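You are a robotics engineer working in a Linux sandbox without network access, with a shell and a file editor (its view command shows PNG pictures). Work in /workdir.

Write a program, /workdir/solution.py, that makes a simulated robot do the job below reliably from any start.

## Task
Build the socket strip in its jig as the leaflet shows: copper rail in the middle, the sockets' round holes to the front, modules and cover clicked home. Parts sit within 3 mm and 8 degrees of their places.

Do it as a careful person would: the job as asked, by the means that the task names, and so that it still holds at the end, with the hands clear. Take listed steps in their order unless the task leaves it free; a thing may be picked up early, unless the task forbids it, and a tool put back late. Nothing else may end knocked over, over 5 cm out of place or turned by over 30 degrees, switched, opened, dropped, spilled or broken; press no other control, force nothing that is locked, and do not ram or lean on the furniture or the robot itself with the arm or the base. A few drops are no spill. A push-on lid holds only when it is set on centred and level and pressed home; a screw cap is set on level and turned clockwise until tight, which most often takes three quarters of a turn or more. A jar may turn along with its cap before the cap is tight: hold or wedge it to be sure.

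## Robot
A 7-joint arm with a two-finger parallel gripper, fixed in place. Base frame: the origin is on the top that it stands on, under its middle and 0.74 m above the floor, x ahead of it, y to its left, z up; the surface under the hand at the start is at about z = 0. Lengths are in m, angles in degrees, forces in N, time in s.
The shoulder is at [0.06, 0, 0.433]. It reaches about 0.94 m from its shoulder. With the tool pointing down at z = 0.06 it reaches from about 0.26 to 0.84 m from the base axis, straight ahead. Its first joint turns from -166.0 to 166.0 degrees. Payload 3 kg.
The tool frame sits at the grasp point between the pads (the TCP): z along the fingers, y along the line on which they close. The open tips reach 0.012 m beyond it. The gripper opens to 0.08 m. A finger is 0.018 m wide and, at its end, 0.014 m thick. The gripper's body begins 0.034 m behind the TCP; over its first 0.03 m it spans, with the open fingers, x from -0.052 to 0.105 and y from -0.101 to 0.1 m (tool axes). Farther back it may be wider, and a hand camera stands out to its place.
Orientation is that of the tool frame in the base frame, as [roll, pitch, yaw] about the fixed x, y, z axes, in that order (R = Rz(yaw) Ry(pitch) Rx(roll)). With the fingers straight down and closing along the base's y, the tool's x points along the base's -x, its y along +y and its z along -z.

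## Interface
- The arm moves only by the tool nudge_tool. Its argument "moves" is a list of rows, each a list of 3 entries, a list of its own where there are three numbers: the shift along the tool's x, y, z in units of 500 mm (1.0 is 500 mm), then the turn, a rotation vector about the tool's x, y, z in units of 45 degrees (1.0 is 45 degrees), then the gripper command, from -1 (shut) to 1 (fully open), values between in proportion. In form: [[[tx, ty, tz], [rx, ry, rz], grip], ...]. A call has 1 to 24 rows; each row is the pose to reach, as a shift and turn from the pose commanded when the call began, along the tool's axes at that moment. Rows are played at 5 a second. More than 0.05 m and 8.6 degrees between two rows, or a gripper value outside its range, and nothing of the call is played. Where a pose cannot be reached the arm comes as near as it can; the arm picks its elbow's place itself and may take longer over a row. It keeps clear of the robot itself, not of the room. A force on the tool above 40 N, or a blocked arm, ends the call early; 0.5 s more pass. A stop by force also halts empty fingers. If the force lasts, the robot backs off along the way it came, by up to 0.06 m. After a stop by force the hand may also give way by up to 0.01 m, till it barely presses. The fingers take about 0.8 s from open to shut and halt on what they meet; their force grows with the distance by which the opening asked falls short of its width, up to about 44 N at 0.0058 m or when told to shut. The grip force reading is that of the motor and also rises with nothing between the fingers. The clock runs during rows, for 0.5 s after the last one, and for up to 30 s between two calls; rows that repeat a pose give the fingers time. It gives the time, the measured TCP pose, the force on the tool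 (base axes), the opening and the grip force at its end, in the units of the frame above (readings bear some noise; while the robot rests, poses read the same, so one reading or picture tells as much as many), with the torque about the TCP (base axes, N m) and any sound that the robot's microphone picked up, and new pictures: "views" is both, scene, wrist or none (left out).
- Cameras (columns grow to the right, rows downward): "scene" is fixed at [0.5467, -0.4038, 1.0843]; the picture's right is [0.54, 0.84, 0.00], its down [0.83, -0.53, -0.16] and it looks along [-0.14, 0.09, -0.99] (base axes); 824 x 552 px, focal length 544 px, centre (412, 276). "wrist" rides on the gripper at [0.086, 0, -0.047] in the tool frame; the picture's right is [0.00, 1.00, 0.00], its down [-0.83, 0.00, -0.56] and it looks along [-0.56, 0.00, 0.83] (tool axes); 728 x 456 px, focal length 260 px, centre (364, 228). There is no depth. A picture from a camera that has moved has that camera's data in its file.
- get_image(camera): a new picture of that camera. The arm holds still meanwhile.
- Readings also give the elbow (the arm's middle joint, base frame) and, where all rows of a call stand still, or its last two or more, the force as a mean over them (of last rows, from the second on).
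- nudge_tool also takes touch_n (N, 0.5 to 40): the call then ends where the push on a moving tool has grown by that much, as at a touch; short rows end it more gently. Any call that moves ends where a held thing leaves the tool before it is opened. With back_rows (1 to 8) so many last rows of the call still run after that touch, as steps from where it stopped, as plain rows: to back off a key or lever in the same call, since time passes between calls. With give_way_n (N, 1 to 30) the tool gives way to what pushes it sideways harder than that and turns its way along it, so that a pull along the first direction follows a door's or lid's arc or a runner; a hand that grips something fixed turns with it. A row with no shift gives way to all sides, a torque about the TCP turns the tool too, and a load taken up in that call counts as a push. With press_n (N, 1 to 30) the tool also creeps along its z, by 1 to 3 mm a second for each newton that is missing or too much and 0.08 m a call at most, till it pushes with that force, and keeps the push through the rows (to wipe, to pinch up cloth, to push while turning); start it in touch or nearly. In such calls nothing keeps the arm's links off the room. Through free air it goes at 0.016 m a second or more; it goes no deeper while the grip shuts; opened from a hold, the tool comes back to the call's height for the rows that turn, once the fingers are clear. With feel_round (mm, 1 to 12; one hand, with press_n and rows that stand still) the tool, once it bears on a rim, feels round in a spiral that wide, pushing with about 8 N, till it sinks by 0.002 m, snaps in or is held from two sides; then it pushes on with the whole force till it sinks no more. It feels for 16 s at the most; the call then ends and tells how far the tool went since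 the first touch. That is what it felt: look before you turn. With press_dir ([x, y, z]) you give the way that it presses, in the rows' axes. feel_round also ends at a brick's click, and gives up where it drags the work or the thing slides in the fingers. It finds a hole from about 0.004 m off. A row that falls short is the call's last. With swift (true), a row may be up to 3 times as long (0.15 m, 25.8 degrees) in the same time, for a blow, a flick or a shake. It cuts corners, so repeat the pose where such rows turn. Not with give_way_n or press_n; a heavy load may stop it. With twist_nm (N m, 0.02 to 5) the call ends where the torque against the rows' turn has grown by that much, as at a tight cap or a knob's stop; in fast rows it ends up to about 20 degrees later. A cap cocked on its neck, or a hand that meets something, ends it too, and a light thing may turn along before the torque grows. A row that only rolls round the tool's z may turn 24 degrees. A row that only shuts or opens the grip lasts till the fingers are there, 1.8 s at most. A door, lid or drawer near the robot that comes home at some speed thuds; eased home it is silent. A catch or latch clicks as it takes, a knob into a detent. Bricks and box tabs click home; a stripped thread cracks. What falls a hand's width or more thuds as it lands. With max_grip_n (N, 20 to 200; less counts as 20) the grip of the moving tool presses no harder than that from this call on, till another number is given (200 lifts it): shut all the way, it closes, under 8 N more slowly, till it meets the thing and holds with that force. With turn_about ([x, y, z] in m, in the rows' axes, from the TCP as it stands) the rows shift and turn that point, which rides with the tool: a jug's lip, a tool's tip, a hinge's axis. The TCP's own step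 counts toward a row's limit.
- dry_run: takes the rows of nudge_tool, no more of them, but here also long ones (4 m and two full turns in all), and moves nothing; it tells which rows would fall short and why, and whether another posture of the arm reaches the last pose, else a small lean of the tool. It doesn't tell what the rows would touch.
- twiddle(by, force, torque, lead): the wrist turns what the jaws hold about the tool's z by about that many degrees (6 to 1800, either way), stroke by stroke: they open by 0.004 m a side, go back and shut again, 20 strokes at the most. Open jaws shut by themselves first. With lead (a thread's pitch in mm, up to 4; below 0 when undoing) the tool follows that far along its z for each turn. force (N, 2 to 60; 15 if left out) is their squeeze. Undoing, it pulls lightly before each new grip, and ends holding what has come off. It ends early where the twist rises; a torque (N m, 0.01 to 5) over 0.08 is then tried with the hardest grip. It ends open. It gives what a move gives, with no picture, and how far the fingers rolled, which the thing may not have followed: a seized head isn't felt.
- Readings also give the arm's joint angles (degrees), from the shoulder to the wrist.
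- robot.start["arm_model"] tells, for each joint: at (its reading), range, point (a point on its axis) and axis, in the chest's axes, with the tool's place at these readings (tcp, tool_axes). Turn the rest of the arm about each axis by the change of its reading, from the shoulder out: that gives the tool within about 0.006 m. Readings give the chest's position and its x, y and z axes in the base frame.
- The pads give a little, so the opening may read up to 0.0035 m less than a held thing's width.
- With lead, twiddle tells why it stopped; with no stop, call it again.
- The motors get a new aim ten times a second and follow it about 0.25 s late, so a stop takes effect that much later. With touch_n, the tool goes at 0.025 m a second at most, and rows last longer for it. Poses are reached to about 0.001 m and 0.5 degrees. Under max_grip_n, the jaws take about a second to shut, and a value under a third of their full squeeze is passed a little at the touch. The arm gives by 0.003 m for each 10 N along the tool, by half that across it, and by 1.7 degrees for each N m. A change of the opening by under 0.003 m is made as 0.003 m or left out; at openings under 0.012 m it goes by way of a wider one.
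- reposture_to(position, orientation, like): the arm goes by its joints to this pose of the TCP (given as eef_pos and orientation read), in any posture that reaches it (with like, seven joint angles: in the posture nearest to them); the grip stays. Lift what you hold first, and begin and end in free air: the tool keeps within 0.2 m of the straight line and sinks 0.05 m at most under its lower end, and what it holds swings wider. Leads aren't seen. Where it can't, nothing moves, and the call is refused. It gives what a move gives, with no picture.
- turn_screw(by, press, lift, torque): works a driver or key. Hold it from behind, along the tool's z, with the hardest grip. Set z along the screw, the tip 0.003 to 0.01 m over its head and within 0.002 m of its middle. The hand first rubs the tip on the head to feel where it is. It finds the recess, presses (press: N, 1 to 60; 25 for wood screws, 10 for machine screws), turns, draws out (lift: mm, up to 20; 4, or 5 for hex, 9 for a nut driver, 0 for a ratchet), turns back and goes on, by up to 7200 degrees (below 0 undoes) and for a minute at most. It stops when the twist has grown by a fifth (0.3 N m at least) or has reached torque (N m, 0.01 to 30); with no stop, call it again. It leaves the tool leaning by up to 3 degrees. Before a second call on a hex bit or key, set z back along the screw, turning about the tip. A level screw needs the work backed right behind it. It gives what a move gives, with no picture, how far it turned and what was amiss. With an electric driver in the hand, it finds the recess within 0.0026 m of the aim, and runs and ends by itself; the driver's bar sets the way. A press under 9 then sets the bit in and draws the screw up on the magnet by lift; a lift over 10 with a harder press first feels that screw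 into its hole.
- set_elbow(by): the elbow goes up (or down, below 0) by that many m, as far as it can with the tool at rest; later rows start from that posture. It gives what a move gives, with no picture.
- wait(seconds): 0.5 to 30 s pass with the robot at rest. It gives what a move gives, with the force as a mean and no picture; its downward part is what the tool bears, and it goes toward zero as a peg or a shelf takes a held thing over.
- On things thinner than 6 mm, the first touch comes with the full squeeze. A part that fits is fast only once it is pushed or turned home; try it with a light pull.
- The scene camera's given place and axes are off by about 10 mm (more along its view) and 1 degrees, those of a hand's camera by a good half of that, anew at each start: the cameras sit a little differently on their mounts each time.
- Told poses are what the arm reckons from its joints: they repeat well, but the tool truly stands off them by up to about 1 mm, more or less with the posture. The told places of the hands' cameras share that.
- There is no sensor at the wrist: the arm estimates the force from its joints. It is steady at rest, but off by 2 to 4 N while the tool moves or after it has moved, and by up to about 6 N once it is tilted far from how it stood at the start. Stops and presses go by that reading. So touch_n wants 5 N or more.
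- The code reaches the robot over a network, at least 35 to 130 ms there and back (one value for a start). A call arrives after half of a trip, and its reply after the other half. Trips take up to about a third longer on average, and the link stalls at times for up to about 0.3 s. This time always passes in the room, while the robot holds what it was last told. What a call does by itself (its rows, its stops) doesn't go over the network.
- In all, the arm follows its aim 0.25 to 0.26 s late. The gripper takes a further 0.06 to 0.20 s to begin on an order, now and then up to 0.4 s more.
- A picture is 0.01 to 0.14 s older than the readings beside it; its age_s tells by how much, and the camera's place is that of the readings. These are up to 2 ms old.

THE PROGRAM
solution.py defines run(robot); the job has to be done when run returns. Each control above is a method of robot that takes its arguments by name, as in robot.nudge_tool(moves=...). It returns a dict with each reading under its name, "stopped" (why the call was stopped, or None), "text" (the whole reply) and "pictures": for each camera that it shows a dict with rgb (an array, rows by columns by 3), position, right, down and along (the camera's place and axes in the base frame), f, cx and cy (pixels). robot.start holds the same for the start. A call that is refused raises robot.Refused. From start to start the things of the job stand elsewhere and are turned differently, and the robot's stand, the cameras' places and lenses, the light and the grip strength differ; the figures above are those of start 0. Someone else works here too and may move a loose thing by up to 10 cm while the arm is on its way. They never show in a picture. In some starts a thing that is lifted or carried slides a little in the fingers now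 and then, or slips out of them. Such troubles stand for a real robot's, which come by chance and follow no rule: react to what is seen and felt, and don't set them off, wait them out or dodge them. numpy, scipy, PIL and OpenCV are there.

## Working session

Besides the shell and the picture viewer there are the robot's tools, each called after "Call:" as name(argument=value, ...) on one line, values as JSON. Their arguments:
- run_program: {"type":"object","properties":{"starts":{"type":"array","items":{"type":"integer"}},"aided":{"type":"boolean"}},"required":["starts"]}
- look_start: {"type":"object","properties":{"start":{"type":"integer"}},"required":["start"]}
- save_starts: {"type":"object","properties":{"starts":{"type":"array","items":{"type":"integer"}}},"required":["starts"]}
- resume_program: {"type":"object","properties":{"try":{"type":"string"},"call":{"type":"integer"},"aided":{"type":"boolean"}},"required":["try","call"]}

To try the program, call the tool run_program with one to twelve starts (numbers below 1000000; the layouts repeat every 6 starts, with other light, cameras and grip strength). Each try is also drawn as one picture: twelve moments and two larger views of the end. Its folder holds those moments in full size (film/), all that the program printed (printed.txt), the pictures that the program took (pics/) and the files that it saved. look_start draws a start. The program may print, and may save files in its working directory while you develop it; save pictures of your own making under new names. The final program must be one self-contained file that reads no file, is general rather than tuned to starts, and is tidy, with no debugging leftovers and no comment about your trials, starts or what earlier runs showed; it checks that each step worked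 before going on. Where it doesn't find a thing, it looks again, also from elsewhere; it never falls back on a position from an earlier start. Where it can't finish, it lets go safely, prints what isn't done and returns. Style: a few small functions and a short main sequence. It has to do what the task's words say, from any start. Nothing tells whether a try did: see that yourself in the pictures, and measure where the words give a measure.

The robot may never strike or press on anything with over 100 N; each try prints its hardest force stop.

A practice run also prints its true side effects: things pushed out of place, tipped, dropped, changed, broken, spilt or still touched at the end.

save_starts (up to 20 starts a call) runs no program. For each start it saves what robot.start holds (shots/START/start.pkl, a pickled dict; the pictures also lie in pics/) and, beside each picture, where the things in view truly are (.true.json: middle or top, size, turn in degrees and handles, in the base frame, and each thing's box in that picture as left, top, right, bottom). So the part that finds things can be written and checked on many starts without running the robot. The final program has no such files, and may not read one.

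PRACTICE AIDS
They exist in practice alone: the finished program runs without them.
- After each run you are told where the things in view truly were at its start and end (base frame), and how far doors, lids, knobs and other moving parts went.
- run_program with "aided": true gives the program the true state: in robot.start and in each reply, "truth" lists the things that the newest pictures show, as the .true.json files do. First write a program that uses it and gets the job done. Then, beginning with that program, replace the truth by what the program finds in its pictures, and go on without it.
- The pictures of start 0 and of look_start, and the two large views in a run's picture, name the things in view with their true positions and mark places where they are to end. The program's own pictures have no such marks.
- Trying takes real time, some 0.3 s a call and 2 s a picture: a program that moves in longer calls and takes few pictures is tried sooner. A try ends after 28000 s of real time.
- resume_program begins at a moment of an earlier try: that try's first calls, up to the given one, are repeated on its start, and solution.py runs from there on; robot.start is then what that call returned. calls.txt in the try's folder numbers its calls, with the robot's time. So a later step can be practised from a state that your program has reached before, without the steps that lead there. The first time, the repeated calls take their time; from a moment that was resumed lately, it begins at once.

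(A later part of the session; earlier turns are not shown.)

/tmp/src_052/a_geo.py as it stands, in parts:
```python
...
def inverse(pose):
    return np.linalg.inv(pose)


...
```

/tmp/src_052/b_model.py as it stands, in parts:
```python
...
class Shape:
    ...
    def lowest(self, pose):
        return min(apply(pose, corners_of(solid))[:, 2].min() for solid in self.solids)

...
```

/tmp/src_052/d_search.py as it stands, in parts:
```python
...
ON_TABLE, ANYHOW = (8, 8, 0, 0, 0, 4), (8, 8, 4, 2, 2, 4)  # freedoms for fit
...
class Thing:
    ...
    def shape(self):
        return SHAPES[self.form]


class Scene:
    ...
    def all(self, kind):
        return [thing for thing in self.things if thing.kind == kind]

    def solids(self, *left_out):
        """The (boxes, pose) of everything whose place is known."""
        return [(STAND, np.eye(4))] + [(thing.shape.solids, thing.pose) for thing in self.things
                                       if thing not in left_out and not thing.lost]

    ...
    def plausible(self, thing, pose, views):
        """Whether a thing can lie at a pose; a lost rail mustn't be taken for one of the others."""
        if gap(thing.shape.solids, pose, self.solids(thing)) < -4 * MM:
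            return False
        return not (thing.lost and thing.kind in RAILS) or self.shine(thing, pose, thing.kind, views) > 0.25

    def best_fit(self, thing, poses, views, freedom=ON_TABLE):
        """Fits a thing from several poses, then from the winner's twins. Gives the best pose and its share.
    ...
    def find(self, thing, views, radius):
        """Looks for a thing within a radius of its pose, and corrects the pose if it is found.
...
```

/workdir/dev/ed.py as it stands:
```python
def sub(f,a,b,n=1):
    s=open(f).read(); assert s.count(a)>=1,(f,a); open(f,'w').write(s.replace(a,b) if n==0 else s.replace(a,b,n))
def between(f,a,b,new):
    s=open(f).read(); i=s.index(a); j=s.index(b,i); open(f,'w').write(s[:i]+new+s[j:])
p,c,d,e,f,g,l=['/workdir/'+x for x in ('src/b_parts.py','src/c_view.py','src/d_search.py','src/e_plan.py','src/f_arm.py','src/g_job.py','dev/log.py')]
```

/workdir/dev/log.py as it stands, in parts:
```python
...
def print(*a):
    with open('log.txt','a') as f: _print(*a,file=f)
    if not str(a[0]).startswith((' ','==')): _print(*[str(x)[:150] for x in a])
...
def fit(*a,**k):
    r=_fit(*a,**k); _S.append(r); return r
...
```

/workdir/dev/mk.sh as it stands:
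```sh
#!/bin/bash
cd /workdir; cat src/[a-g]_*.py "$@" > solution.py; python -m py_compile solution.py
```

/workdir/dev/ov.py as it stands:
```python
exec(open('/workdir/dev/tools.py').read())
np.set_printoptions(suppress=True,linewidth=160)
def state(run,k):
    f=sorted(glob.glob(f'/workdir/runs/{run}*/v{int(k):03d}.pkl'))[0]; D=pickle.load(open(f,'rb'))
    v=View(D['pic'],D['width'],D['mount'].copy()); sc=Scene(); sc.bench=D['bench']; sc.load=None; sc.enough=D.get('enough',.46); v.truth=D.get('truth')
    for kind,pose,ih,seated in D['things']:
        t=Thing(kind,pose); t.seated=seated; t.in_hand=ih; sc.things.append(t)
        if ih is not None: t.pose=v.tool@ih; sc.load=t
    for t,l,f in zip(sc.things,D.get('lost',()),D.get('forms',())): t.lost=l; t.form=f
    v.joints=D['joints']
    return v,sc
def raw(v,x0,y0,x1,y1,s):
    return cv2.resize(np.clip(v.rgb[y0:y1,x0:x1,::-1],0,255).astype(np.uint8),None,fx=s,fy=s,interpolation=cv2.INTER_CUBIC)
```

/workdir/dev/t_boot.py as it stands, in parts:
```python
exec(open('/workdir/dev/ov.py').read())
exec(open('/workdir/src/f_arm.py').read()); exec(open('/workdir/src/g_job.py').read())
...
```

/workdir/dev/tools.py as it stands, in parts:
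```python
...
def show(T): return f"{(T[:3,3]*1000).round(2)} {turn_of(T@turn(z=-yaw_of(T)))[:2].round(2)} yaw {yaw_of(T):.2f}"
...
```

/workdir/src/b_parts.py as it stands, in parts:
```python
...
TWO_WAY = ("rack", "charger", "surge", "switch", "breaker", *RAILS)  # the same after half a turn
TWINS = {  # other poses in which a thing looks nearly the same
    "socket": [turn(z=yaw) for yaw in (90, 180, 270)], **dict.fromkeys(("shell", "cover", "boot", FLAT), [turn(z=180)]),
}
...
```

Call:
resume_program(try="050_start100", call=241, aided=true)

```text
start 100: the program ran to its end; ended at 711 s after 129 calls; force stops 0; side effects: none; picture: runs/053_start100/film.png
truly, at the start (base frame, m): bottom shell middle [0.27, -0.302, 0.007], turned -7.0 degrees; brass rail middle [0.45, -0.08, 0.013], turned 0.0 degrees; copper rail middle [0.45, -0.05, 0.013], turned 0.0 degrees; brass rail middle [0.45, -0.11, 0.013], turned 0.0 degrees; cord boot middle [0.792, -0.144, 0.014], turned -26.0 degrees; socket module middle [0.188, -0.172, 0.018], turned -6.0 degrees; socket module middle [0.263, -0.073, 0.018], turned 0.0 degrees; socket module middle [0.192, -0.013, 0.018], turned 29.0 degrees; switch module middle [0.718, -0.191, 0.019], turned 8.0 degrees; breaker module middle [0.719, -0.134, 0.02], turned 15.0 degrees; charger module middle [0.659, -0.081, 0.018], turned -24.0 degrees; surge module middle [0.726, -0.069, 0.018], turned -30.0 degrees; strip cover middle [0.706, -0.313, 0.016], turned 8.0 degrees
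truly, at the end (base frame, m): bottom shell middle [0.459, -0.2, 0.015], turned 0.0 degrees; cord boot middle [0.792, -0.144, 0.014], turned -26.0 degrees; socket module middle [0.461, -0.2, 0.03], turned 0.0 degrees; socket module middle [0.507, -0.2, 0.03], turned 0.0 degrees; socket module middle [0.415, -0.2, 0.031], turned 0.0 degrees; socket module middle [0.553, -0.2, 0.03], turned 0.0 degrees; switch module middle [0.718, -0.191, 0.019], turned 8.0 degrees; breaker module middle [0.719, -0.134, 0.02], turned 15.0 degrees; charger module middle [0.659, -0.081, 0.018], turned -24.0 degrees; surge module middle [0.726, -0.069, 0.018], turned -30.0 degrees; strip cover middle [0.706, -0.313, 0.016], turned 8.0 degrees; leaflet middle [0.494, 0.119, 0.133], turned -16.0 degrees
socket: the fingers are empty
```

```bash
cd /workdir && grep -v "^    " runs/053_start100/log.txt | cut -c1-200; for L in 0 1 2; do python dev/t_plan.py $L; done 2>&1 | cut -c1-170
```

```text
  look v1 bias [-0.5 -0.5 -0.1]
  TRUTH socket module [0.287, 0.049, 0.018] -123.0 tilt 180 [0.0, 0.036]
== socket real 402s
  look v2 bias [-0.8 -0.7  0.4]
  TRUTH socket module [0.287, 0.049, 0.018] -123.0 tilt 180 [0.0, 0.036]
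  look v3 bias [-0.3 -0.6  0.2]
  TRUTH socket module [0.287, 0.049, 0.018] -123.0 tilt 180 [0.0, 0.036]
  look v4 bias [-0.7 -0.9  0.1]
  TRUTH socket module [0.287, 0.049, 0.018] -123.0 tilt 180 [0.0, 0.036]
  recover socket [0.66] (287.1,48.9,34.2) yaw 57.4 tilt 0.2 17s
  hunted socket (287.1,48.9,34.2) yaw 57.4 tilt 0.2 False [0.44, 0.66, 0.44]
  plan socket (287.1,48.9,34.2) yaw 57.4 tilt 0.2 (180, 0, -20, 0) via (261.2,-302.3,35.6) yaw 82.7 tilt 0.0 2.5 47s
  look v5 bias [-0.5 -0.2  0.3]
  find socket [(0.61, 0.61)] (287.3,49.9,34.2) yaw 57.4 tilt 0.2 [ 1.  -0.4 -0.  -0.   0.  -0. ] 2s
socket: the fingers are empty
  look v6 bias [-0.7 -0.9  0.1]
  look v7 bias [-0.2 -0.3  0.5]
  look v8 bias [-0.4 -0.8 -0. ]
  recover socket [0.69] (294.5,42.8,34.5) yaw 57.5 tilt 1.7 18s
  hunted socket (294.5,42.8,34.5) yaw 57.5 tilt 1.7 False [0.38, 0.69, 0.38]
  plan socket (294.5,42.8,34.5) yaw 57.5 tilt 1.7 (180, 0, 0, 0) via (261.2,-302.3,35.6) yaw 82.7 tilt 0.0 2.5 61s
  look v9 bias [-0.4 -0.1  0.3]
  find socket [(0.68, 0.68)] (294.4,44.2,34.5) yaw 57.5 tilt 1.7 [ 1.1 -0.9 -0.  -0.  -0.  -0. ] 1s
  plan socket (261.2,-302.3,35.6) yaw 82.7 tilt 0.0 (0, 165, 0, 9) via (261.2,-302.3,27.9) yaw -97.3 tilt 78.0 2.5 13s
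  look v10 bias [-0.9 -0.4  0.3]
  find socket [(0.79, 0.79)] (261.0,-302.3,35.6) yaw -97.7 tilt 0.0 [  -0.    -0.2   -0.     0.    -0.  -179.7] 1s
  plan socket (261.0,-302.3,35.6) yaw -97.7 tilt 0.0 (0, 165, 0, 9) via (261.2,-302.3,27.9) yaw -97.3 tilt 78.0 2.5 15s
  look v11 bias [-0.7 -0.4  0.3]
  find socket [(0.76, 0.75)] (261.3,-303.4,35.6) yaw 82.6 tilt 0.0 [  1.1  -0.4  -0.   -0.   -0.  179.7] 1s
  plan socket (261.3,-303.4,35.6) yaw 82.6 tilt 0.0 (0, 165, 0, 9) via (261.2,-302.3,27.9) yaw -97.3 tilt 78.0 2.5 12s
  look v12 bias [-0.6 -0.2  0.4]
  find socket [(0.8, 0.8)] (261.1,-302.2,35.6) yaw -97.6 tilt 0.0 [   1.2   -0.3   -0.     0.    -0.  -179.7] 1s
  plan socket (261.1,-302.2,35.6) yaw -97.6 tilt 0.0 (0, 165, 0, 9) via (261.2,-302.3,27.9) yaw -97.3 tilt 78.0 2.5 15s
  look v13 bias [-0.7 -0.4  0.4]
  find socket [(0.76, 0.76)] (261.4,-303.5,35.6) yaw 82.5 tilt 0.0 [  1.3  -0.5  -0.   -0.   -0.  179.8] 1s
  plan socket (261.4,-303.5,35.6) yaw 82.5 tilt 0.0 (0, 165, 0, 9) via (261.2,-302.3,27.9) yaw -97.3 tilt 78.0 2.5 14s
  look v14 bias [-0.7 -0.2  0.7]
  find socket [(0.79, 0.79)] (261.1,-302.0,35.6) yaw 82.4 tilt 0.0 [ 1.5 -0.5 -0.  -0.  -0.   0.1] 1s
  plan socket (261.2,-302.3,21.9) yaw -49.0 tilt 90.0 (0, 75, 0, 23) via (261.2,-302.3,9.5) yaw 82.7 tilt 12.0 2.5 5s
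  look v15 bias [-0.8 -0.6  0.6]
  NOFIND socket [(0.3, 0.3)] (261.2,-302.3,21.9) yaw -49.0 tilt 90.0 [-0.  0.  0. -0. -0.  0.] 1s
  look v16 bias [-0.7 -0.7  0.3]
  TRUTH socket module [0.263, -0.29, 0.022] -97.0 tilt 90 [0.0, 0.044]
  look v17 bias [-0.3 -0.3  0.3]
  TRUTH socket module [0.263, -0.29, 0.022] -97.0 tilt 90 [0.0, 0.044]
  look v18 bias [-0.8 -0.6  0.3]
  TRUTH socket module [0.263, -0.29, 0.022] -97.0 tilt 90 [0.0, 0.044]
  recover socket [0.77] (260.8,-308.5,21.6) yaw -142.7 tilt 89.8 18s
  hunted socket (260.8,-308.5,21.6) yaw -142.7 tilt 89.8 False [0.38, 0.77, 0.38]
  plan socket (260.8,-308.5,21.6) yaw -142.7 tilt 89.8 (180, 75, 0, 23) via (261.2,-302.3,9.5) yaw -7.3 tilt 12.0 2.5 33s
  look v19 bias [-0.5 -0.4  0.6]
  find socket [(0.57, 0.57)] (260.3,-309.9,21.6) yaw -142.9 tilt 89.8 [ 0.  -0.3 -1.5 -0.2 -0.  -0. ] 1s
  plan socket (261.2,-302.3,0.0) yaw -7.3 tilt 0.0 (180, 0, 0, 0)  2.5 0s
  look v20 bias [-0.2 -0.7  0.6]
  find socket [(0.72, 0.72)] (263.0,-303.3,-0.0) yaw -6.9 tilt 0.0 [ 2.  -0.7 -0.   0.   0.   0.5] 1s
  look v21 bias [-0.7 -0.3  0.4]
  load [ 0.3  0.4 -0.1  0.   0.1 -0.2] 0.68 [(0.68, [0.2, 0.4, -0.1, 0.0, 0.2, -0.2])]
  base [ 0.  0.  0.  0.  0. -0.] 0.0
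  look v22 bias [-0.6 -0.6  0.3]
  base [-0.5 -0.4 -0.   0.   0.  -0.1] 0.51
  sits socket [-0.1  0.1  0.3 -0.1 -0.2  0.2] 0.7
L 0
   shell  (180, 0, 0, 0) gap4.0 ^1/6^2/9 0s
   copper  (180, 0, 0, -28) gap6.2 ^1/7^1/8 1s
   brass  (180, 0, 0, -28) gap6.2 ^1/7^1/8 1s
   brass  (180, 0, 0, -28) gap6.2 ^1/7^1/8 0s
   socket  (180, 0, 0, 0) gap6.2 ^2/7^3/11 1s
   socket  (180, 0, 0, 0) gap6.2 ^1/7^3/11 1s
   socket  (180, 15, 0, 0) gap6.2 ^1/7^3/13 1s
   socket  (90, 45, 0, 0) gap6.2 ^3/8[-75  32   1 149   1  43   1]^1/7 via yaw -3 (180, 0, 0, 0) gap6.2 ^3/9^2/11 4s
   charger  (270, 0, 0, 0) gap6.2 ^1/7[  0  36   0 132   0  12 -94]^4/9 via yaw -3 (180, 0, 0, 0) gap6.2 ^1/7^2/11 4s
   surge  (180, 15, 0, 0) gap4.7 ^1/7^3/13 1s
   switch  (180, 0, 0, 0) gap6.2 ^2/9^3/13 1s
   breaker  (180, 0, 0, 0) gap6.2 ^3/10^2/13 1s
   boot  (195, -10, 0, 0) gap6.2 ^2/10[ -9  58   7  88   4  29 -59]^3/12 via yaw -3 (180, 0, 0, 0) gap6.2 ^1/7^2/10 5s
   cover  (180, 0, 0, 0) gap6.2 ^2/10^3/11 1s
L 1
   shell  (180, 0, 0, 0) gap4.0 ^1/6^2/9 1s
   copper  (180, 0, 0, -28) gap6.2 ^1/7^1/8 0s
   brass  (180, 0, 0, -28) gap6.2 ^1/7^1/8 0s
   brass  (180, 0, 0, -28) gap6.2 ^1/7^1/8 0s
   socket  (180, 8, 0, 0) gap6.2 ^1/7^3/11 1s
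   socket  (180, 8, 0, 0) gap6.2 ^1/7^3/11 1s
   socket  (180, 0, 0, 0) gap6.2 ^1/7^3/11 1s
   socket  (180, 0, 0, 0) gap6.2 ^1/7^3/11 1s
   charger  (270, 0, 0, 0) gap6.2 ^1/7[-99  29   0 154   3  -3  60]^2/9 via yaw 91 (180, 0, 0, 0) gap6.2 ^1/7^2/13 4s
   surge  (0, 25, 0, 4) gap6.2 ^1/7[-87  25  -6 161  -3  19  -6]^3/9 via yaw -179 (0, 0, 0, 0) gap6.2 ^1/7^2/11 5s
   switch  (0, 25, 0, 0) gap6.2 ^2/9[-64  25  12 164   3  15  11]^2/11 via yaw -179 (0, 0, 0, 0) gap6.2 ^1/7^1/9 5s
   breaker  (90, 0, 0, 0) gap6.2 ^2/9[-47  28   0 162   0 -10 -17]^2/12 via yaw 91 (180, 0, 0, 0) gap6.2 ^1/7^2/11 4s
   boot  (0, 45, 0, 0) gap6.2 ^2/14[-66  33  -1 149  -1  43  -1]^2/14 via yaw 1 (180, 0, 0, 0) gap6.2 ^2/12^2/10 5s
   cover  (180, 0, 0, 0) gap6.2 ^2/9^2/11 1s
L 2
   shell  (180, 0, 0, 0) gap4.0 ^1/6^1/7 0s
   copper  (180, 0, -10, -28) gap5.8 ^1/7^1/8 1s
   brass  (180, 0, 0, -28) gap6.2 ^1/7^1/8 0s
   brass  (180, 0, 0, -28) gap6.2 ^1/7^1/8 0s
   socket  (90, 15, 0, 0) gap6.2 ^2/7[-89  25  10 164   1   6  15]^1/7 via yaw 2 (180, 0, 0, 0) gap6.2 ^1/7^1/9 5s
   socket  (90, 25, 0, 0) gap6.2 ^1/7[-55  26  17 163   5  15  16]^1/7 via yaw 2 (180, 0, 0, 0) gap6.2 ^1/7^2/11 4s
   socket  (90, 35, 0, 0) gap6.2 ^2/7[-84  28  -6 156  -4  31  -4]^1/7 via yaw 2 (180, 0, 0, 0) gap6.2 ^2/9^2/11 3s
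   socket  (90, 55, 0, 0) gap6.1 ^4/11[-91  38  10 147   9  50   7]^1/7 via yaw 2 (180, 0, 0, 0) gap6.2 ^2/12^2/11 4s
   charger  (180, 0, 0, 0) gap6.2 ^1/7^2/11 0s
   surge  (180, 0, 0, 0) gap5.5 ^1/7^3/10 1s
   switch  (180, 0, 0, 0) gap6.2 ^2/9^2/13 1s
   breaker  (90, 0, 0, 0) gap6.2 ^2/10[-23  69   0  61   0  49  49]^4/9 via yaw 2 (180, 0, 0, 0) gap6.2 ^1/7^2/10 4s
   boot  (180, 0, 0, 0) gap6.2 ^2/10^2/13 1s
   cover  (180, 0, 0, 0) gap6.2 ^2/10^2/11 1s
```

```bash
cd /workdir && python - <<'EOF'
exec(open('dev/ed.py').read())
between(d,'''    def best_fit(''','''        if thing.form in TWO_WAY''','''    def best_fit(self, thing, poses, views, freedom=ON_TABLE):
        """Fits a thing from several poses, then from the winner's twins. Gives the best pose and its share.
        It counts against a pose if it is sunk into the table; a tie goes to the twin most like the last pose."""
        def best(starts):
            fits = [fit(thing.shape, start, views, freedom, self.solids(thing)) for start in starts]
            fits.sort(key=lambda result: -round(result[1] + 30 * min(0, thing.shape.lowest(result[0])), 3))
            return next((result for result in fits if self.plausible(thing, result[0], views)), (thing.pose, 0.0))

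        pose, share = best(poses)
        if share > 0.25:
            twins = [pose] + [pose @ twin for twin in TWINS.get(thing.form, ())]
            pose, share = best(sorted(twins, key=lambda twin: -twin[:3, 0] @ thing.pose[:3, 0]))
''')
EOF
cat > /tmp/t6.py <<'EOF'
exec(open('/workdir/dev/ov.py').read())
for k in (10,11,12,13,14):
    v,sc=state('053_start100',k); t=[x for x in sc.all('socket') if not x.seated][0]; P=t.pose
    print(sc.find(t,[v],.15),show(inverse(P)@t.pose))
EOF
python /tmp/t6.py; grep -h "^  base" runs/050_*/log.txt | awk '{print $NF}' | sort -n | uniq -c | head -12; awk 'length>120 {print FILENAME": "FNR}' src/*.py; for L in 3 4 5; do python dev/t_plan.py $L; done 2>&1 | grep -c "NO"; dev/mk.sh dev/log.py
```

```text
True [-0.   -0.19 -0.  ] [-0. -0.] yaw 0.34
True [ 1.09 -0.43 -0.  ] [ 0. -0.] yaw -0.28
True [ 1.17 -0.32 -0.  ] [-0. -0.] yaw 0.25
True [ 1.27 -0.46 -0.  ] [ 0. -0.] yaw -0.19
True [ 1.52 -0.54 -0.  ] [-0. -0.] yaw 0.15
     37 0.0
      1 0.26
      1 0.27
      2 0.39
      1 0.44
      1 0.45
      5 0.47
      1 0.48
      1 0.49
      1 0.51
      1 0.52
      4 0.53
0
```

Call:
run_program(starts=[102,103,104,105,106,108,109,110,111,112,113,114], aided=true)

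```text
start 102: the program ran to its end; ended at 750 s after 484 calls; force stops 0; side effects: none; picture: runs/054_start102/film.png
truly, at the start (base frame, m): bottom shell middle [0.293, -0.337, 0.007], turned -3.0 degrees; brass rail middle [0.452, -0.079, 0.013], turned 0.0 degrees; copper rail middle [0.45, -0.05, 0.013], turned 0.0 degrees; brass rail middle [0.44, -0.109, 0.013], turned 0.0 degrees; cord boot middle [0.761, -0.023, 0.014], turned 35.0 degrees; socket module middle [0.2, -0.252, 0.018], turned 13.0 degrees; socket module middle [0.05, -0.295, 0.018], turned -15.0 degrees; socket module middle [0.263, -0.102, 0.018], turned -14.0 degrees; socket module middle [0.117, -0.185, 0.018], turned 15.0 degrees; switch module middle [0.701, -0.204, 0.019], turned 0.0 degrees; breaker module middle [0.801, -0.166, 0.02], turned -24.0 degrees; charger module middle [0.561, -0.002, 0.018], turned 4.0 degrees; surge module middle [0.731, -0.147, 0.018], turned -11.0 degrees; strip cover middle [0.696, -0.313, 0.016], turned 6.0 degrees; leaflet middle [0.543, 0.142, 0.133], turned 1.0 degrees
truly, at the end (base frame, m): bottom shell middle [0.458, -0.2, 0.015], turned 0.0 degrees; cord boot middle [0.284, -0.2, 0.026], turned 0.0 degrees; socket module middle [0.46, -0.2, 0.03], turned 0.0 degrees; socket module middle [0.415, -0.2, 0.03], turned 0.0 degrees; socket module middle [0.506, -0.2, 0.03], turned 0.0 degrees; socket module middle [0.553, -0.2, 0.03], turned 0.0 degrees; switch module middle [0.323, -0.2, 0.031], turned 0.0 degrees; breaker module middle [0.35, -0.2, 0.032], turned 0.0 degrees; charger module middle [0.597, -0.2, 0.03], turned 0.0 degrees; surge module middle [0.373, -0.2, 0.03], turned 0.0 degrees; strip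 cover middle [0.45, -0.2, 0.032], turned 0.0 degrees; leaflet middle [0.543, 0.142, 0.133], turned 1.0 degrees
copper: the fingers are empty
socket: it didn't go in
!   swing [-21.  19.  -9. 149. -11.  26. -20.] [-12.  64.  -0.  67.   0.  64.  -1.] off 82.0 z90 t459 F[0.0, -0.6, -0.1] w0.0 g28.7 stopped=the held thing left the tool; the commanded pose is now the measured one
surge: the fingers are empty

start 103: the program ran to its end; ended at 691 s after 445 calls; force stops 0; side effects: none; picture: runs/054_start103/film.png
truly, at the start (base frame, m): bottom shell middle [0.3, -0.684, 0.007], turned 91.0 degrees; brass rail middle [0.08, -0.45, 0.013], turned 90.0 degrees; copper rail middle [0.05, -0.45, 0.013], turned 90.0 degrees; brass rail middle [0.11, -0.45, 0.013], turned 90.0 degrees; cord boot middle [0.133, -0.191, 0.014], turned 115.0 degrees; socket module middle [0.179, -0.705, 0.018], turned 91.0 degrees; socket module middle [0.201, -0.776, 0.018], turned 92.0 degrees; socket module middle [0.044, -0.643, 0.018], turned 67.0 degrees; socket module middle [0.112, -0.792, 0.018], turned 72.0 degrees; switch module middle [0.212, -0.14, 0.019], turned 114.0 degrees; breaker module middle [0.278, -0.236, 0.02], turned 60.0 degrees; charger module middle [-0.004, -0.37, 0.018], turned 107.0 degrees; surge module middle [0.03, -0.22, 0.018], turned 95.0 degrees; strip cover middle [0.343, -0.267, 0.016], turned 90.0 degrees; leaflet middle [-0.159, -0.505, 0.133], turned 87.0 degrees
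truly, at the end (base frame, m): bottom shell middle [0.2, -0.442, 0.015], turned 90.0 degrees; cord boot middle [0.2, -0.617, 0.026], turned 90.0 degrees; socket module middle [0.2, -0.394, 0.03], turned 89.0 degrees; socket module middle [0.2, -0.44, 0.03], turned 90.0 degrees; socket module middle [0.2, -0.348, 0.03], turned 90.0 degrees; socket module middle [0.2, -0.486, 0.03], turned 90.0 degrees; switch module middle [0.2, -0.577, 0.031], turned 90.0 degrees; breaker module middle [0.2, -0.55, 0.032], turned 90.0 degrees; charger module middle [0.201, -0.303, 0.03], turned 90.0 degrees; surge module middle [0.2, -0.527, 0.03], turned 90.0 degrees; strip cover middle [0.2, -0.451, 0.032], turned 90.0 degrees; leaflet middle [-0.159, -0.505, 0.133], turned 87.0 degrees
copper: the fingers are empty
!   swing [ -73.   28.    0.  140.    0.   12. -163.]  off 6.0 z101 t639 F[-1.4, 0.0, -0.7] w4.8 g0.0 stopped=the held thing left the tool; the commanded pose is now the measured one
cover: the fingers are empty

start 104: the program ran to its end; ended at 574 s after 400 calls; force stops 0; side effects: none; picture: runs/054_start104/film.png
truly, at the start (base frame, m): bottom shell middle [0.176, -0.364, 0.007], turned 2.0 degrees; brass rail middle [0.4, -0.13, 0.013], turned 0.0 degrees; copper rail middle [0.4, -0.1, 0.013], turned 0.0 degrees; brass rail middle [0.4, -0.16, 0.013], turned 0.0 degrees; cord boot middle [0.754, -0.121, 0.014], turned -6.0 degrees; socket module middle [0.13, -0.247, 0.018], turned -6.0 degrees; socket module middle [0.04, -0.205, 0.018], turned 8.0 degrees; socket module middle [0.256, -0.1, 0.018], turned 31.0 degrees; socket module middle [0.145, -0.152, 0.018], turned -6.0 degrees; switch module middle [0.684, -0.141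, 0.019], turned 24.0 degrees; breaker module middle [0.759, -0.294, 0.02], turned 18.0 degrees; charger module middle [0.543, -0.143, 0.018], turned -8.0 degrees; surge module middle [0.658, -0.206, 0.018], turned -10.0 degrees; strip cover middle [0.609, -0.356, 0.016], turned 0.0 degrees; leaflet middle [0.421, 0.053, 0.133], turned 1.0 degrees
truly, at the end (base frame, m): bottom shell middle [0.408, -0.25, 0.015], turned 0.0 degrees; socket module middle [0.365, -0.25, 0.03], turned 0.0 degrees; socket module middle [0.457, -0.25, 0.03], turned 0.0 degrees; socket module middle [0.411, -0.25, 0.03], turned 0.0 degrees; socket module middle [0.503, -0.25, 0.03], turned 0.0 degrees; switch module middle [0.273, -0.25, 0.031], turned 0.0 degrees; breaker module middle [0.3, -0.25, 0.032], turned 0.0 degrees; charger module middle [0.547, -0.25, 0.03], turned 0.0 degrees; surge module middle [0.323, -0.25, 0.03], turned 0.0 degrees; strip cover middle [0.4, -0.25, 0.032], turned 0.0 degrees; leaflet middle [0.421, 0.053, 0.133], turned 1.0 degrees
socket: it didn't go in

start 105: the program ran to its end; ended at 517 s after 373 calls; force stops 0; side effects: none; picture: runs/054_start105/film.png
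truly, at the start (base frame, m): bottom shell middle [0.299, -0.324, 0.007], turned 3.0 degrees; brass rail middle [0.45, -0.08, 0.013], turned 0.0 degrees; copper rail middle [0.45, -0.05, 0.013], turned 0.0 degrees; brass rail middle [0.45, -0.11, 0.013], turned 0.0 degrees; cord boot middle [0.753, -0.107, 0.014], turned -20.0 degrees; socket module middle [0.176, -0.239, 0.018], turned -9.0 degrees; socket module middle [0.057, -0.269, 0.018], turned 16.0 degrees; socket module middle [0.25, -0.034, 0.018], turned 13.0 degrees; socket module middle [0.185, -0.089, 0.018], turned 4.0 degrees; switch module middle [0.736, -0.212, 0.019], turned -3.0 degrees; breaker module middle [0.788, -0.229, 0.02], turned -24.0 degrees; charger module middle [0.585, -0.096, 0.018], turned 35.0 degrees; surge module middle [0.659, -0.109, 0.018], turned 14.0 degrees; strip cover middle [0.704, -0.315, 0.016], turned 4.0 degrees; leaflet middle [0.514, 0.086, 0.133], turned 1.0 degrees
truly, at the end (base frame, m): bottom shell middle [0.459, -0.199, 0.015], turned 0.0 degrees; cord boot middle [0.285, -0.199, 0.026], turned 0.0 degrees; socket module middle [0.461, -0.199, 0.03], turned 0.0 degrees; socket module middle [0.415, -0.199, 0.03], turned 0.0 degrees; socket module middle [0.507, -0.199, 0.03], turned 0.0 degrees; socket module middle [0.553, -0.199, 0.03], turned 0.0 degrees; switch module middle [0.324, -0.199, 0.031], turned 0.0 degrees; breaker module middle [0.351, -0.199, 0.032], turned 0.0 degrees; charger module middle [0.598, -0.199, 0.03], turned 0.0 degrees; surge module middle [0.374, -0.199, 0.03], turned 0.0 degrees; strip cover middle [0.45, -0.199, 0.032], turned 0.0 degrees; leaflet middle [0.514, 0.086, 0.133], turned 1.0 degrees

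start 106: the program ran to its end; ended at 615 s after 434 calls; force stops 0; side effects: none; picture: runs/054_start106/film.png
truly, at the start (base frame, m): bottom shell middle [0.27, -0.302, 0.007], turned -7.0 degrees; brass rail middle [0.45, -0.08, 0.013], turned 0.0 degrees; copper rail middle [0.45, -0.05, 0.013], turned 0.0 degrees; brass rail middle [0.45, -0.11, 0.013], turned 0.0 degrees; cord boot middle [0.792, -0.144, 0.014], turned -26.0 degrees; socket module middle [0.188, -0.172, 0.018], turned -6.0 degrees; socket module middle [0.062, -0.205, 0.018], turned 24.0 degrees; socket module middle [0.263, -0.073, 0.018], turned 0.0 degrees; socket module middle [0.192, -0.013, 0.018], turned 29.0 degrees; switch module middle [0.718, -0.191, 0.019], turned 8.0 degrees; breaker module middle [0.719, -0.134, 0.02], turned 15.0 degrees; charger module middle [0.659, -0.081, 0.018], turned -24.0 degrees; surge module middle [0.726, -0.069, 0.018], turned -30.0 degrees; strip cover middle [0.706, -0.313, 0.016], turned 8.0 degrees; leaflet middle [0.494, 0.119, 0.133], turned -16.0 degrees
truly, at the end (base frame, m): bottom shell middle [0.458, -0.2, 0.015], turned 0.0 degrees; cord boot middle [0.284, -0.2, 0.026], turned 0.0 degrees; socket module middle [0.461, -0.2, 0.03], turned 0.0 degrees; socket module middle [0.507, -0.2, 0.03], turned 0.0 degrees; socket module middle [0.415, -0.2, 0.03], turned 0.0 degrees; socket module middle [0.553, -0.2, 0.03], turned 0.0 degrees; switch module middle [0.323, -0.2, 0.031], turned 0.0 degrees; breaker module middle [0.35, -0.2, 0.032], turned 0.0 degrees; charger module middle [0.597, -0.2, 0.03], turned 0.0 degrees; surge module middle [0.373, -0.2, 0.03], turned 0.0 degrees; strip cover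 middle [0.45, -0.2, 0.032], turned 0.0 degrees; leaflet middle [0.494, 0.119, 0.133], turned -16.0 degrees
!   swing [-27.  33.  -0. 143.  -0.   4. -27.] [-55.  32.  -1. 154.  -4.  -6. -46.] off 28.0 z59 t78 F[-2.8, -1.0, -0.8] w0.0 g30.7 stopped=the held thing left the tool; the commanded pose is now the measured one
shell: the fingers are empty

start 108: the program ran to its end; ended at 563 s after 409 calls; force stops 2, the hardest at 40 N; side effects: none; picture: runs/054_start108/film.png
truly, at the start (base frame, m): bottom shell middle [0.293, -0.337, 0.007], turned -3.0 degrees; brass rail middle [0.452, -0.079, 0.013], turned 0.0 degrees; copper rail middle [0.45, -0.05, 0.013], turned 0.0 degrees; brass rail middle [0.44, -0.109, 0.013], turned 0.0 degrees; cord boot middle [0.761, -0.023, 0.014], turned 35.0 degrees; socket module middle [0.2, -0.252, 0.018], turned 13.0 degrees; socket module middle [0.05, -0.295, 0.018], turned -15.0 degrees; socket module middle [0.263, -0.102, 0.018], turned -14.0 degrees; socket module middle [0.117, -0.185, 0.018], turned 15.0 degrees; switch module middle [0.701, -0.204, 0.019], turned 0.0 degrees; breaker module middle [0.801, -0.166, 0.02], turned -24.0 degrees; charger module middle [0.561, -0.002, 0.018], turned 4.0 degrees; surge module middle [0.731, -0.147, 0.018], turned -11.0 degrees; strip cover middle [0.696, -0.313, 0.016], turned 6.0 degrees
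truly, at the end (base frame, m): bottom shell middle [0.459, -0.199, 0.015], turned 0.0 degrees; cord boot middle [0.285, -0.199, 0.026], turned 0.0 degrees; socket module middle [0.461, -0.199, 0.03], turned 0.0 degrees; socket module middle [0.415, -0.199, 0.03], turned 0.0 degrees; socket module middle [0.507, -0.199, 0.03], turned 0.0 degrees; socket module middle [0.553, -0.199, 0.03], turned 0.0 degrees; switch module middle [0.324, -0.199, 0.031], turned 0.0 degrees; breaker module middle [0.351, -0.199, 0.032], turned 0.0 degrees; charger module middle [0.598, -0.199, 0.03], turned 0.0 degrees; surge module middle [0.374, -0.199, 0.03], turned 0.0 degrees; strip cover middle [0.45, -0.199, 0.032], turned 0.0 degrees; leaflet middle [0.543, 0.142, 0.133], turned 1.0 degrees
socket: it didn't go in

start 109: the program ran to its end; ended at 630 s after 407 calls; force stops 0; side effects: none; picture: runs/054_start109/film.png
truly, at the start (base frame, m): bottom shell middle [0.3, -0.684, 0.007], turned 91.0 degrees; brass rail middle [0.08, -0.45, 0.013], turned 90.0 degrees; copper rail middle [0.05, -0.45, 0.013], turned 90.0 degrees; brass rail middle [0.11, -0.45, 0.013], turned 90.0 degrees; cord boot middle [0.133, -0.191, 0.014], turned 115.0 degrees; socket module middle [0.179, -0.705, 0.018], turned 91.0 degrees; socket module middle [0.201, -0.776, 0.018], turned 92.0 degrees; socket module middle [0.044, -0.643, 0.018], turned 67.0 degrees; socket module middle [0.112, -0.792, 0.018], turned 72.0 degrees; switch module middle [0.212, -0.14, 0.019], turned 114.0 degrees; breaker module middle [0.278, -0.236, 0.02], turned 60.0 degrees; charger module middle [-0.004, -0.37, 0.018], turned 107.0 degrees; surge module middle [0.03, -0.22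, 0.018], turned 95.0 degrees; strip cover middle [0.343, -0.267, 0.016], turned 90.0 degrees
truly, at the end (base frame, m): bottom shell middle [0.2, -0.442, 0.015], turned 90.0 degrees; cord boot middle [0.2, -0.617, 0.026], turned 90.0 degrees; socket module middle [0.2, -0.394, 0.03], turned 90.0 degrees; socket module middle [0.2, -0.44, 0.03], turned 90.0 degrees; socket module middle [0.2, -0.348, 0.03], turned 90.0 degrees; socket module middle [0.2, -0.486, 0.03], turned 90.0 degrees; switch module middle [0.2, -0.577, 0.031], turned 90.0 degrees; breaker module middle [0.2, -0.55, 0.032], turned 90.0 degrees; charger module middle [0.2, -0.303, 0.03], turned 90.0 degrees; surge module middle [0.2, -0.527, 0.03], turned 90.0 degrees; strip cover middle [0.2, -0.45, 0.032], turned 90.0 degrees; leaflet middle [-0.159, -0.505, 0.133], turned 87.0 degrees

start 110: the program ran to its end; ended at 414 s after 179 calls; force stops 2, the hardest at 40 N; side effects: none; picture: runs/054_start110/film.png
truly, at the start (base frame, m): bottom shell middle [0.176, -0.364, 0.007], turned 2.0 degrees; brass rail middle [0.4, -0.13, 0.013], turned 0.0 degrees; copper rail middle [0.4, -0.1, 0.013], turned 0.0 degrees; brass rail middle [0.4, -0.16, 0.013], turned 0.0 degrees; cord boot middle [0.754, -0.121, 0.014], turned -6.0 degrees; socket module middle [0.13, -0.247, 0.018], turned -6.0 degrees; socket module middle [0.04, -0.205, 0.018], turned 8.0 degrees; socket module middle [0.256, -0.1, 0.018], turned 31.0 degrees; socket module middle [0.145, -0.152, 0.018], turned -6.0 degrees; switch module middle [0.684, -0.141, 0.019], turned 24.0 degrees; breaker module middle [0.759, -0.294, 0.02], turned 18.0 degrees; charger module middle [0.543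, -0.143, 0.018], turned -8.0 degrees; surge module middle [0.658, -0.206, 0.018], turned -10.0 degrees; strip cover middle [0.609, -0.356, 0.016], turned 0.0 degrees
truly, at the end (base frame, m): bottom shell middle [0.408, -0.25, 0.015], turned 0.0 degrees; brass rail middle [0.4, -0.13, 0.013], turned 0.0 degrees; copper rail middle [0.306, -0.18, 0.002], turned -4.0 degrees; brass rail middle [0.4, -0.16, 0.013], turned 0.0 degrees; cord boot middle [0.754, -0.121, 0.014], turned -6.0 degrees; socket module middle [0.13, -0.247, 0.018], turned -6.0 degrees; socket module middle [0.04, -0.205, 0.018], turned 8.0 degrees; socket module middle [0.256, -0.1, 0.018], turned 31.0 degrees; socket module middle [0.145, -0.152, 0.018], turned -6.0 degrees; switch module middle [0.684, -0.141, 0.019], turned 24.0 degrees; breaker module middle [0.759, -0.294, 0.02], turned 18.0 degrees; charger module middle [0.543, -0.143, 0.018], turned -8.0 degrees; surge module middle [0.658, -0.206, 0.018], turned -10.0 degrees; strip cover middle [0.609, -0.356, 0.016], turned 0.0 degrees; leaflet middle [0.421, 0.053, 0.133], turned 1.0 degrees
shell: the fingers are empty
!   swing [-36.  30.  -0. 146.  -0.   4. -36.]  off 3.0 z80 t142 F[1.3, -1.0, -0.4] w0.0 g24.3 stopped=the held thing left the tool; the commanded pose is now the measured one
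copper: the fingers are empty
Stopped, as the copper can't be reached. Not put in: copper, brass, brass, socket, socket, socket, socket, charger, surge, switch, breaker, boot, cove

start 111: the program ran to its end; ended at 494 s after 368 calls; force stops 0; side effects: none; picture: runs/054_start111/film.png
truly, at the start (base frame, m): bottom shell middle [0.299, -0.324, 0.007], turned 3.0 degrees; brass rail middle [0.45, -0.08, 0.013], turned 0.0 degrees; copper rail middle [0.45, -0.05, 0.013], turned 0.0 degrees; brass rail middle [0.45, -0.11, 0.013], turned 0.0 degrees; cord boot middle [0.753, -0.107, 0.014], turned -20.0 degrees; socket module middle [0.176, -0.239, 0.018], turned -9.0 degrees; socket module middle [0.057, -0.269, 0.018], turned 16.0 degrees; socket module middle [0.25, -0.034, 0.018], turned 13.0 degrees; socket module middle [0.185, -0.089, 0.018], turned 4.0 degrees; switch module middle [0.736, -0.212, 0.019], turned -3.0 degrees; breaker module middle [0.788, -0.229, 0.02], turned -24.0 degrees; charger module middle [0.585, -0.096, 0.018], turned 35.0 degrees; surge module middle [0.659, -0.109, 0.018], turned 14.0 degrees; strip cover middle [0.704, -0.315, 0.016], turned 4.0 degrees
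truly, at the end (base frame, m): bottom shell middle [0.459, -0.2, 0.015], turned 0.0 degrees; cord boot middle [0.285, -0.2, 0.026], turned 0.0 degrees; socket module middle [0.461, -0.2, 0.03], turned 0.0 degrees; socket module middle [0.415, -0.2, 0.03], turned 0.0 degrees; socket module middle [0.508, -0.2, 0.03], turned 0.0 degrees; socket module middle [0.554, -0.2, 0.03], turned 0.0 degrees; switch module middle [0.324, -0.2, 0.031], turned 0.0 degrees; breaker module middle [0.351, -0.2, 0.032], turned 1.0 degrees; charger module middle [0.598, -0.2, 0.03], turned 0.0 degrees; surge module middle [0.374, -0.2, 0.03], turned 0.0 degrees; strip cover middle [0.451, -0.2, 0.032], turned 0.0 degrees; leaflet middle [0.514, 0.086, 0.133], turned 1.0 degrees

start 112: the simulator could not run this start; take another

start 113: the program ran to its end; ended at 629 s after 427 calls; force stops 0; side effects: none; picture: runs/054_start113/film.png
truly, at the start (base frame, m): bottom shell middle [0.247, -0.371, 0.007], turned 8.0 degrees; brass rail middle [0.4, -0.13, 0.013], turned 0.0 degrees; copper rail middle [0.4, -0.1, 0.013], turned 0.0 degrees; brass rail middle [0.4, -0.16, 0.013], turned 0.0 degrees; cord boot middle [0.704, -0.178, 0.014], turned 43.0 degrees; socket module middle [0.147, -0.232, 0.018], turned 31.0 degrees; socket module middle [0.01, -0.209, 0.018], turned -38.0 degrees; socket module middle [0.225, -0.058, 0.018], turned 7.0 degrees; socket module middle [0.209, -0.126, 0.018], turned 2.0 degrees; switch module middle [0.654, -0.3, 0.019], turned 3.0 degrees; breaker module middle [0.701, -0.245, 0.02], turned 8.0 degrees; charger module middle [0.619, -0.114, 0.018], turned 13.0 degrees; surge module middle [0.623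, -0.198, 0.018], turned -3.0 degrees; strip cover middle [0.633, -0.378, 0.016], turned 5.0 degrees; leaflet middle [0.477, 0.042, 0.133], turned 1.0 degrees
truly, at the end (base frame, m): bottom shell middle [0.408, -0.25, 0.015], turned 0.0 degrees; cord boot middle [0.234, -0.25, 0.026], turned 0.0 degrees; socket module middle [0.364, -0.25, 0.03], turned -1.0 degrees; socket module middle [0.411, -0.25, 0.03], turned 0.0 degrees; socket module middle [0.503, -0.25, 0.03], turned -1.0 degrees; socket module middle [0.457, -0.25, 0.03], turned 0.0 degrees; switch module middle [0.273, -0.25, 0.031], turned 0.0 degrees; breaker module middle [0.3, -0.25, 0.032], turned 0.0 degrees; charger module middle [0.547, -0.25, 0.03], turned 0.0 degrees; surge module middle [0.323, -0.25, 0.03], turned -1.0 degrees; strip cover middle [0.4, -0.25, 0.032], turned 0.0 degrees; leaflet middle [0.477, 0.042, 0.133], turned 1.0 degrees
!   refused it found no way there; nothing moved [ -95.   33.   24.  165.  -62.   11. -197.]
!   refused it found no way there; nothing moved [ -81.   33.   15.  166.  -69.    4. -186.]
!   refused it found no way there; nothing moved [ -92.   32.   22.  165.  -59.    9. -199.]

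start 114: the program ran to its end; ended at 605 s after 404 calls; force stops 0; side effects: none; picture: runs/054_start114/film.png
truly, at the start (base frame, m): bottom shell middle [0.293, -0.337, 0.007], turned -3.0 degrees; brass rail middle [0.452, -0.079, 0.013], turned 0.0 degrees; copper rail middle [0.45, -0.05, 0.013], turned 0.0 degrees; brass rail middle [0.44, -0.109, 0.013], turned 0.0 degrees; cord boot middle [0.761, -0.023, 0.014], turned 35.0 degrees; socket module middle [0.2, -0.252, 0.018], turned 13.0 degrees; socket module middle [0.05, -0.295, 0.018], turned -15.0 degrees; socket module middle [0.263, -0.102, 0.018], turned -14.0 degrees; socket module middle [0.117, -0.185, 0.018], turned 15.0 degrees; switch module middle [0.701, -0.204, 0.019], turned 0.0 degrees; breaker module middle [0.801, -0.166, 0.02], turned -24.0 degrees; charger module middle [0.561, -0.002, 0.018], turned 4.0 degrees; surge module middle [0.731, -0.147, 0.018], turned -11.0 degrees; strip cover middle [0.696, -0.313, 0.016], turned 6.0 degrees
truly, at the end (base frame, m): bottom shell middle [0.459, -0.2, 0.015], turned 0.0 degrees; cord boot middle [0.284, -0.2, 0.026], turned 0.0 degrees; socket module middle [0.461, -0.2, 0.03], turned 0.0 degrees; socket module middle [0.415, -0.2, 0.03], turned 0.0 degrees; socket module middle [0.507, -0.2, 0.03], turned 0.0 degrees; socket module middle [0.553, -0.2, 0.03], turned 0.0 degrees; switch module middle [0.324, -0.2, 0.031], turned 0.0 degrees; breaker module middle [0.351, -0.2, 0.032], turned 0.0 degrees; charger module middle [0.598, -0.2, 0.03], turned 0.0 degrees; surge module middle [0.374, -0.2, 0.03], turned 0.0 degrees; strip cover middle [0.45, -0.2, 0.032], turned 0.0 degrees; leaflet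 middle [0.543, 0.142, 0.133], turned 1.0 degrees
!   swing [-30.  28.   0. 150.  -4.   3. -26.] [-42.  28.  -0. 151.  -7.   1. -32.] off 11.0 z84 t197 F[-1.7, 0.7, -0.8] w0.0 g33.1 stopped=the held thing left the tool; the commanded pose is now the measured one
socket: the fingers are empty
```

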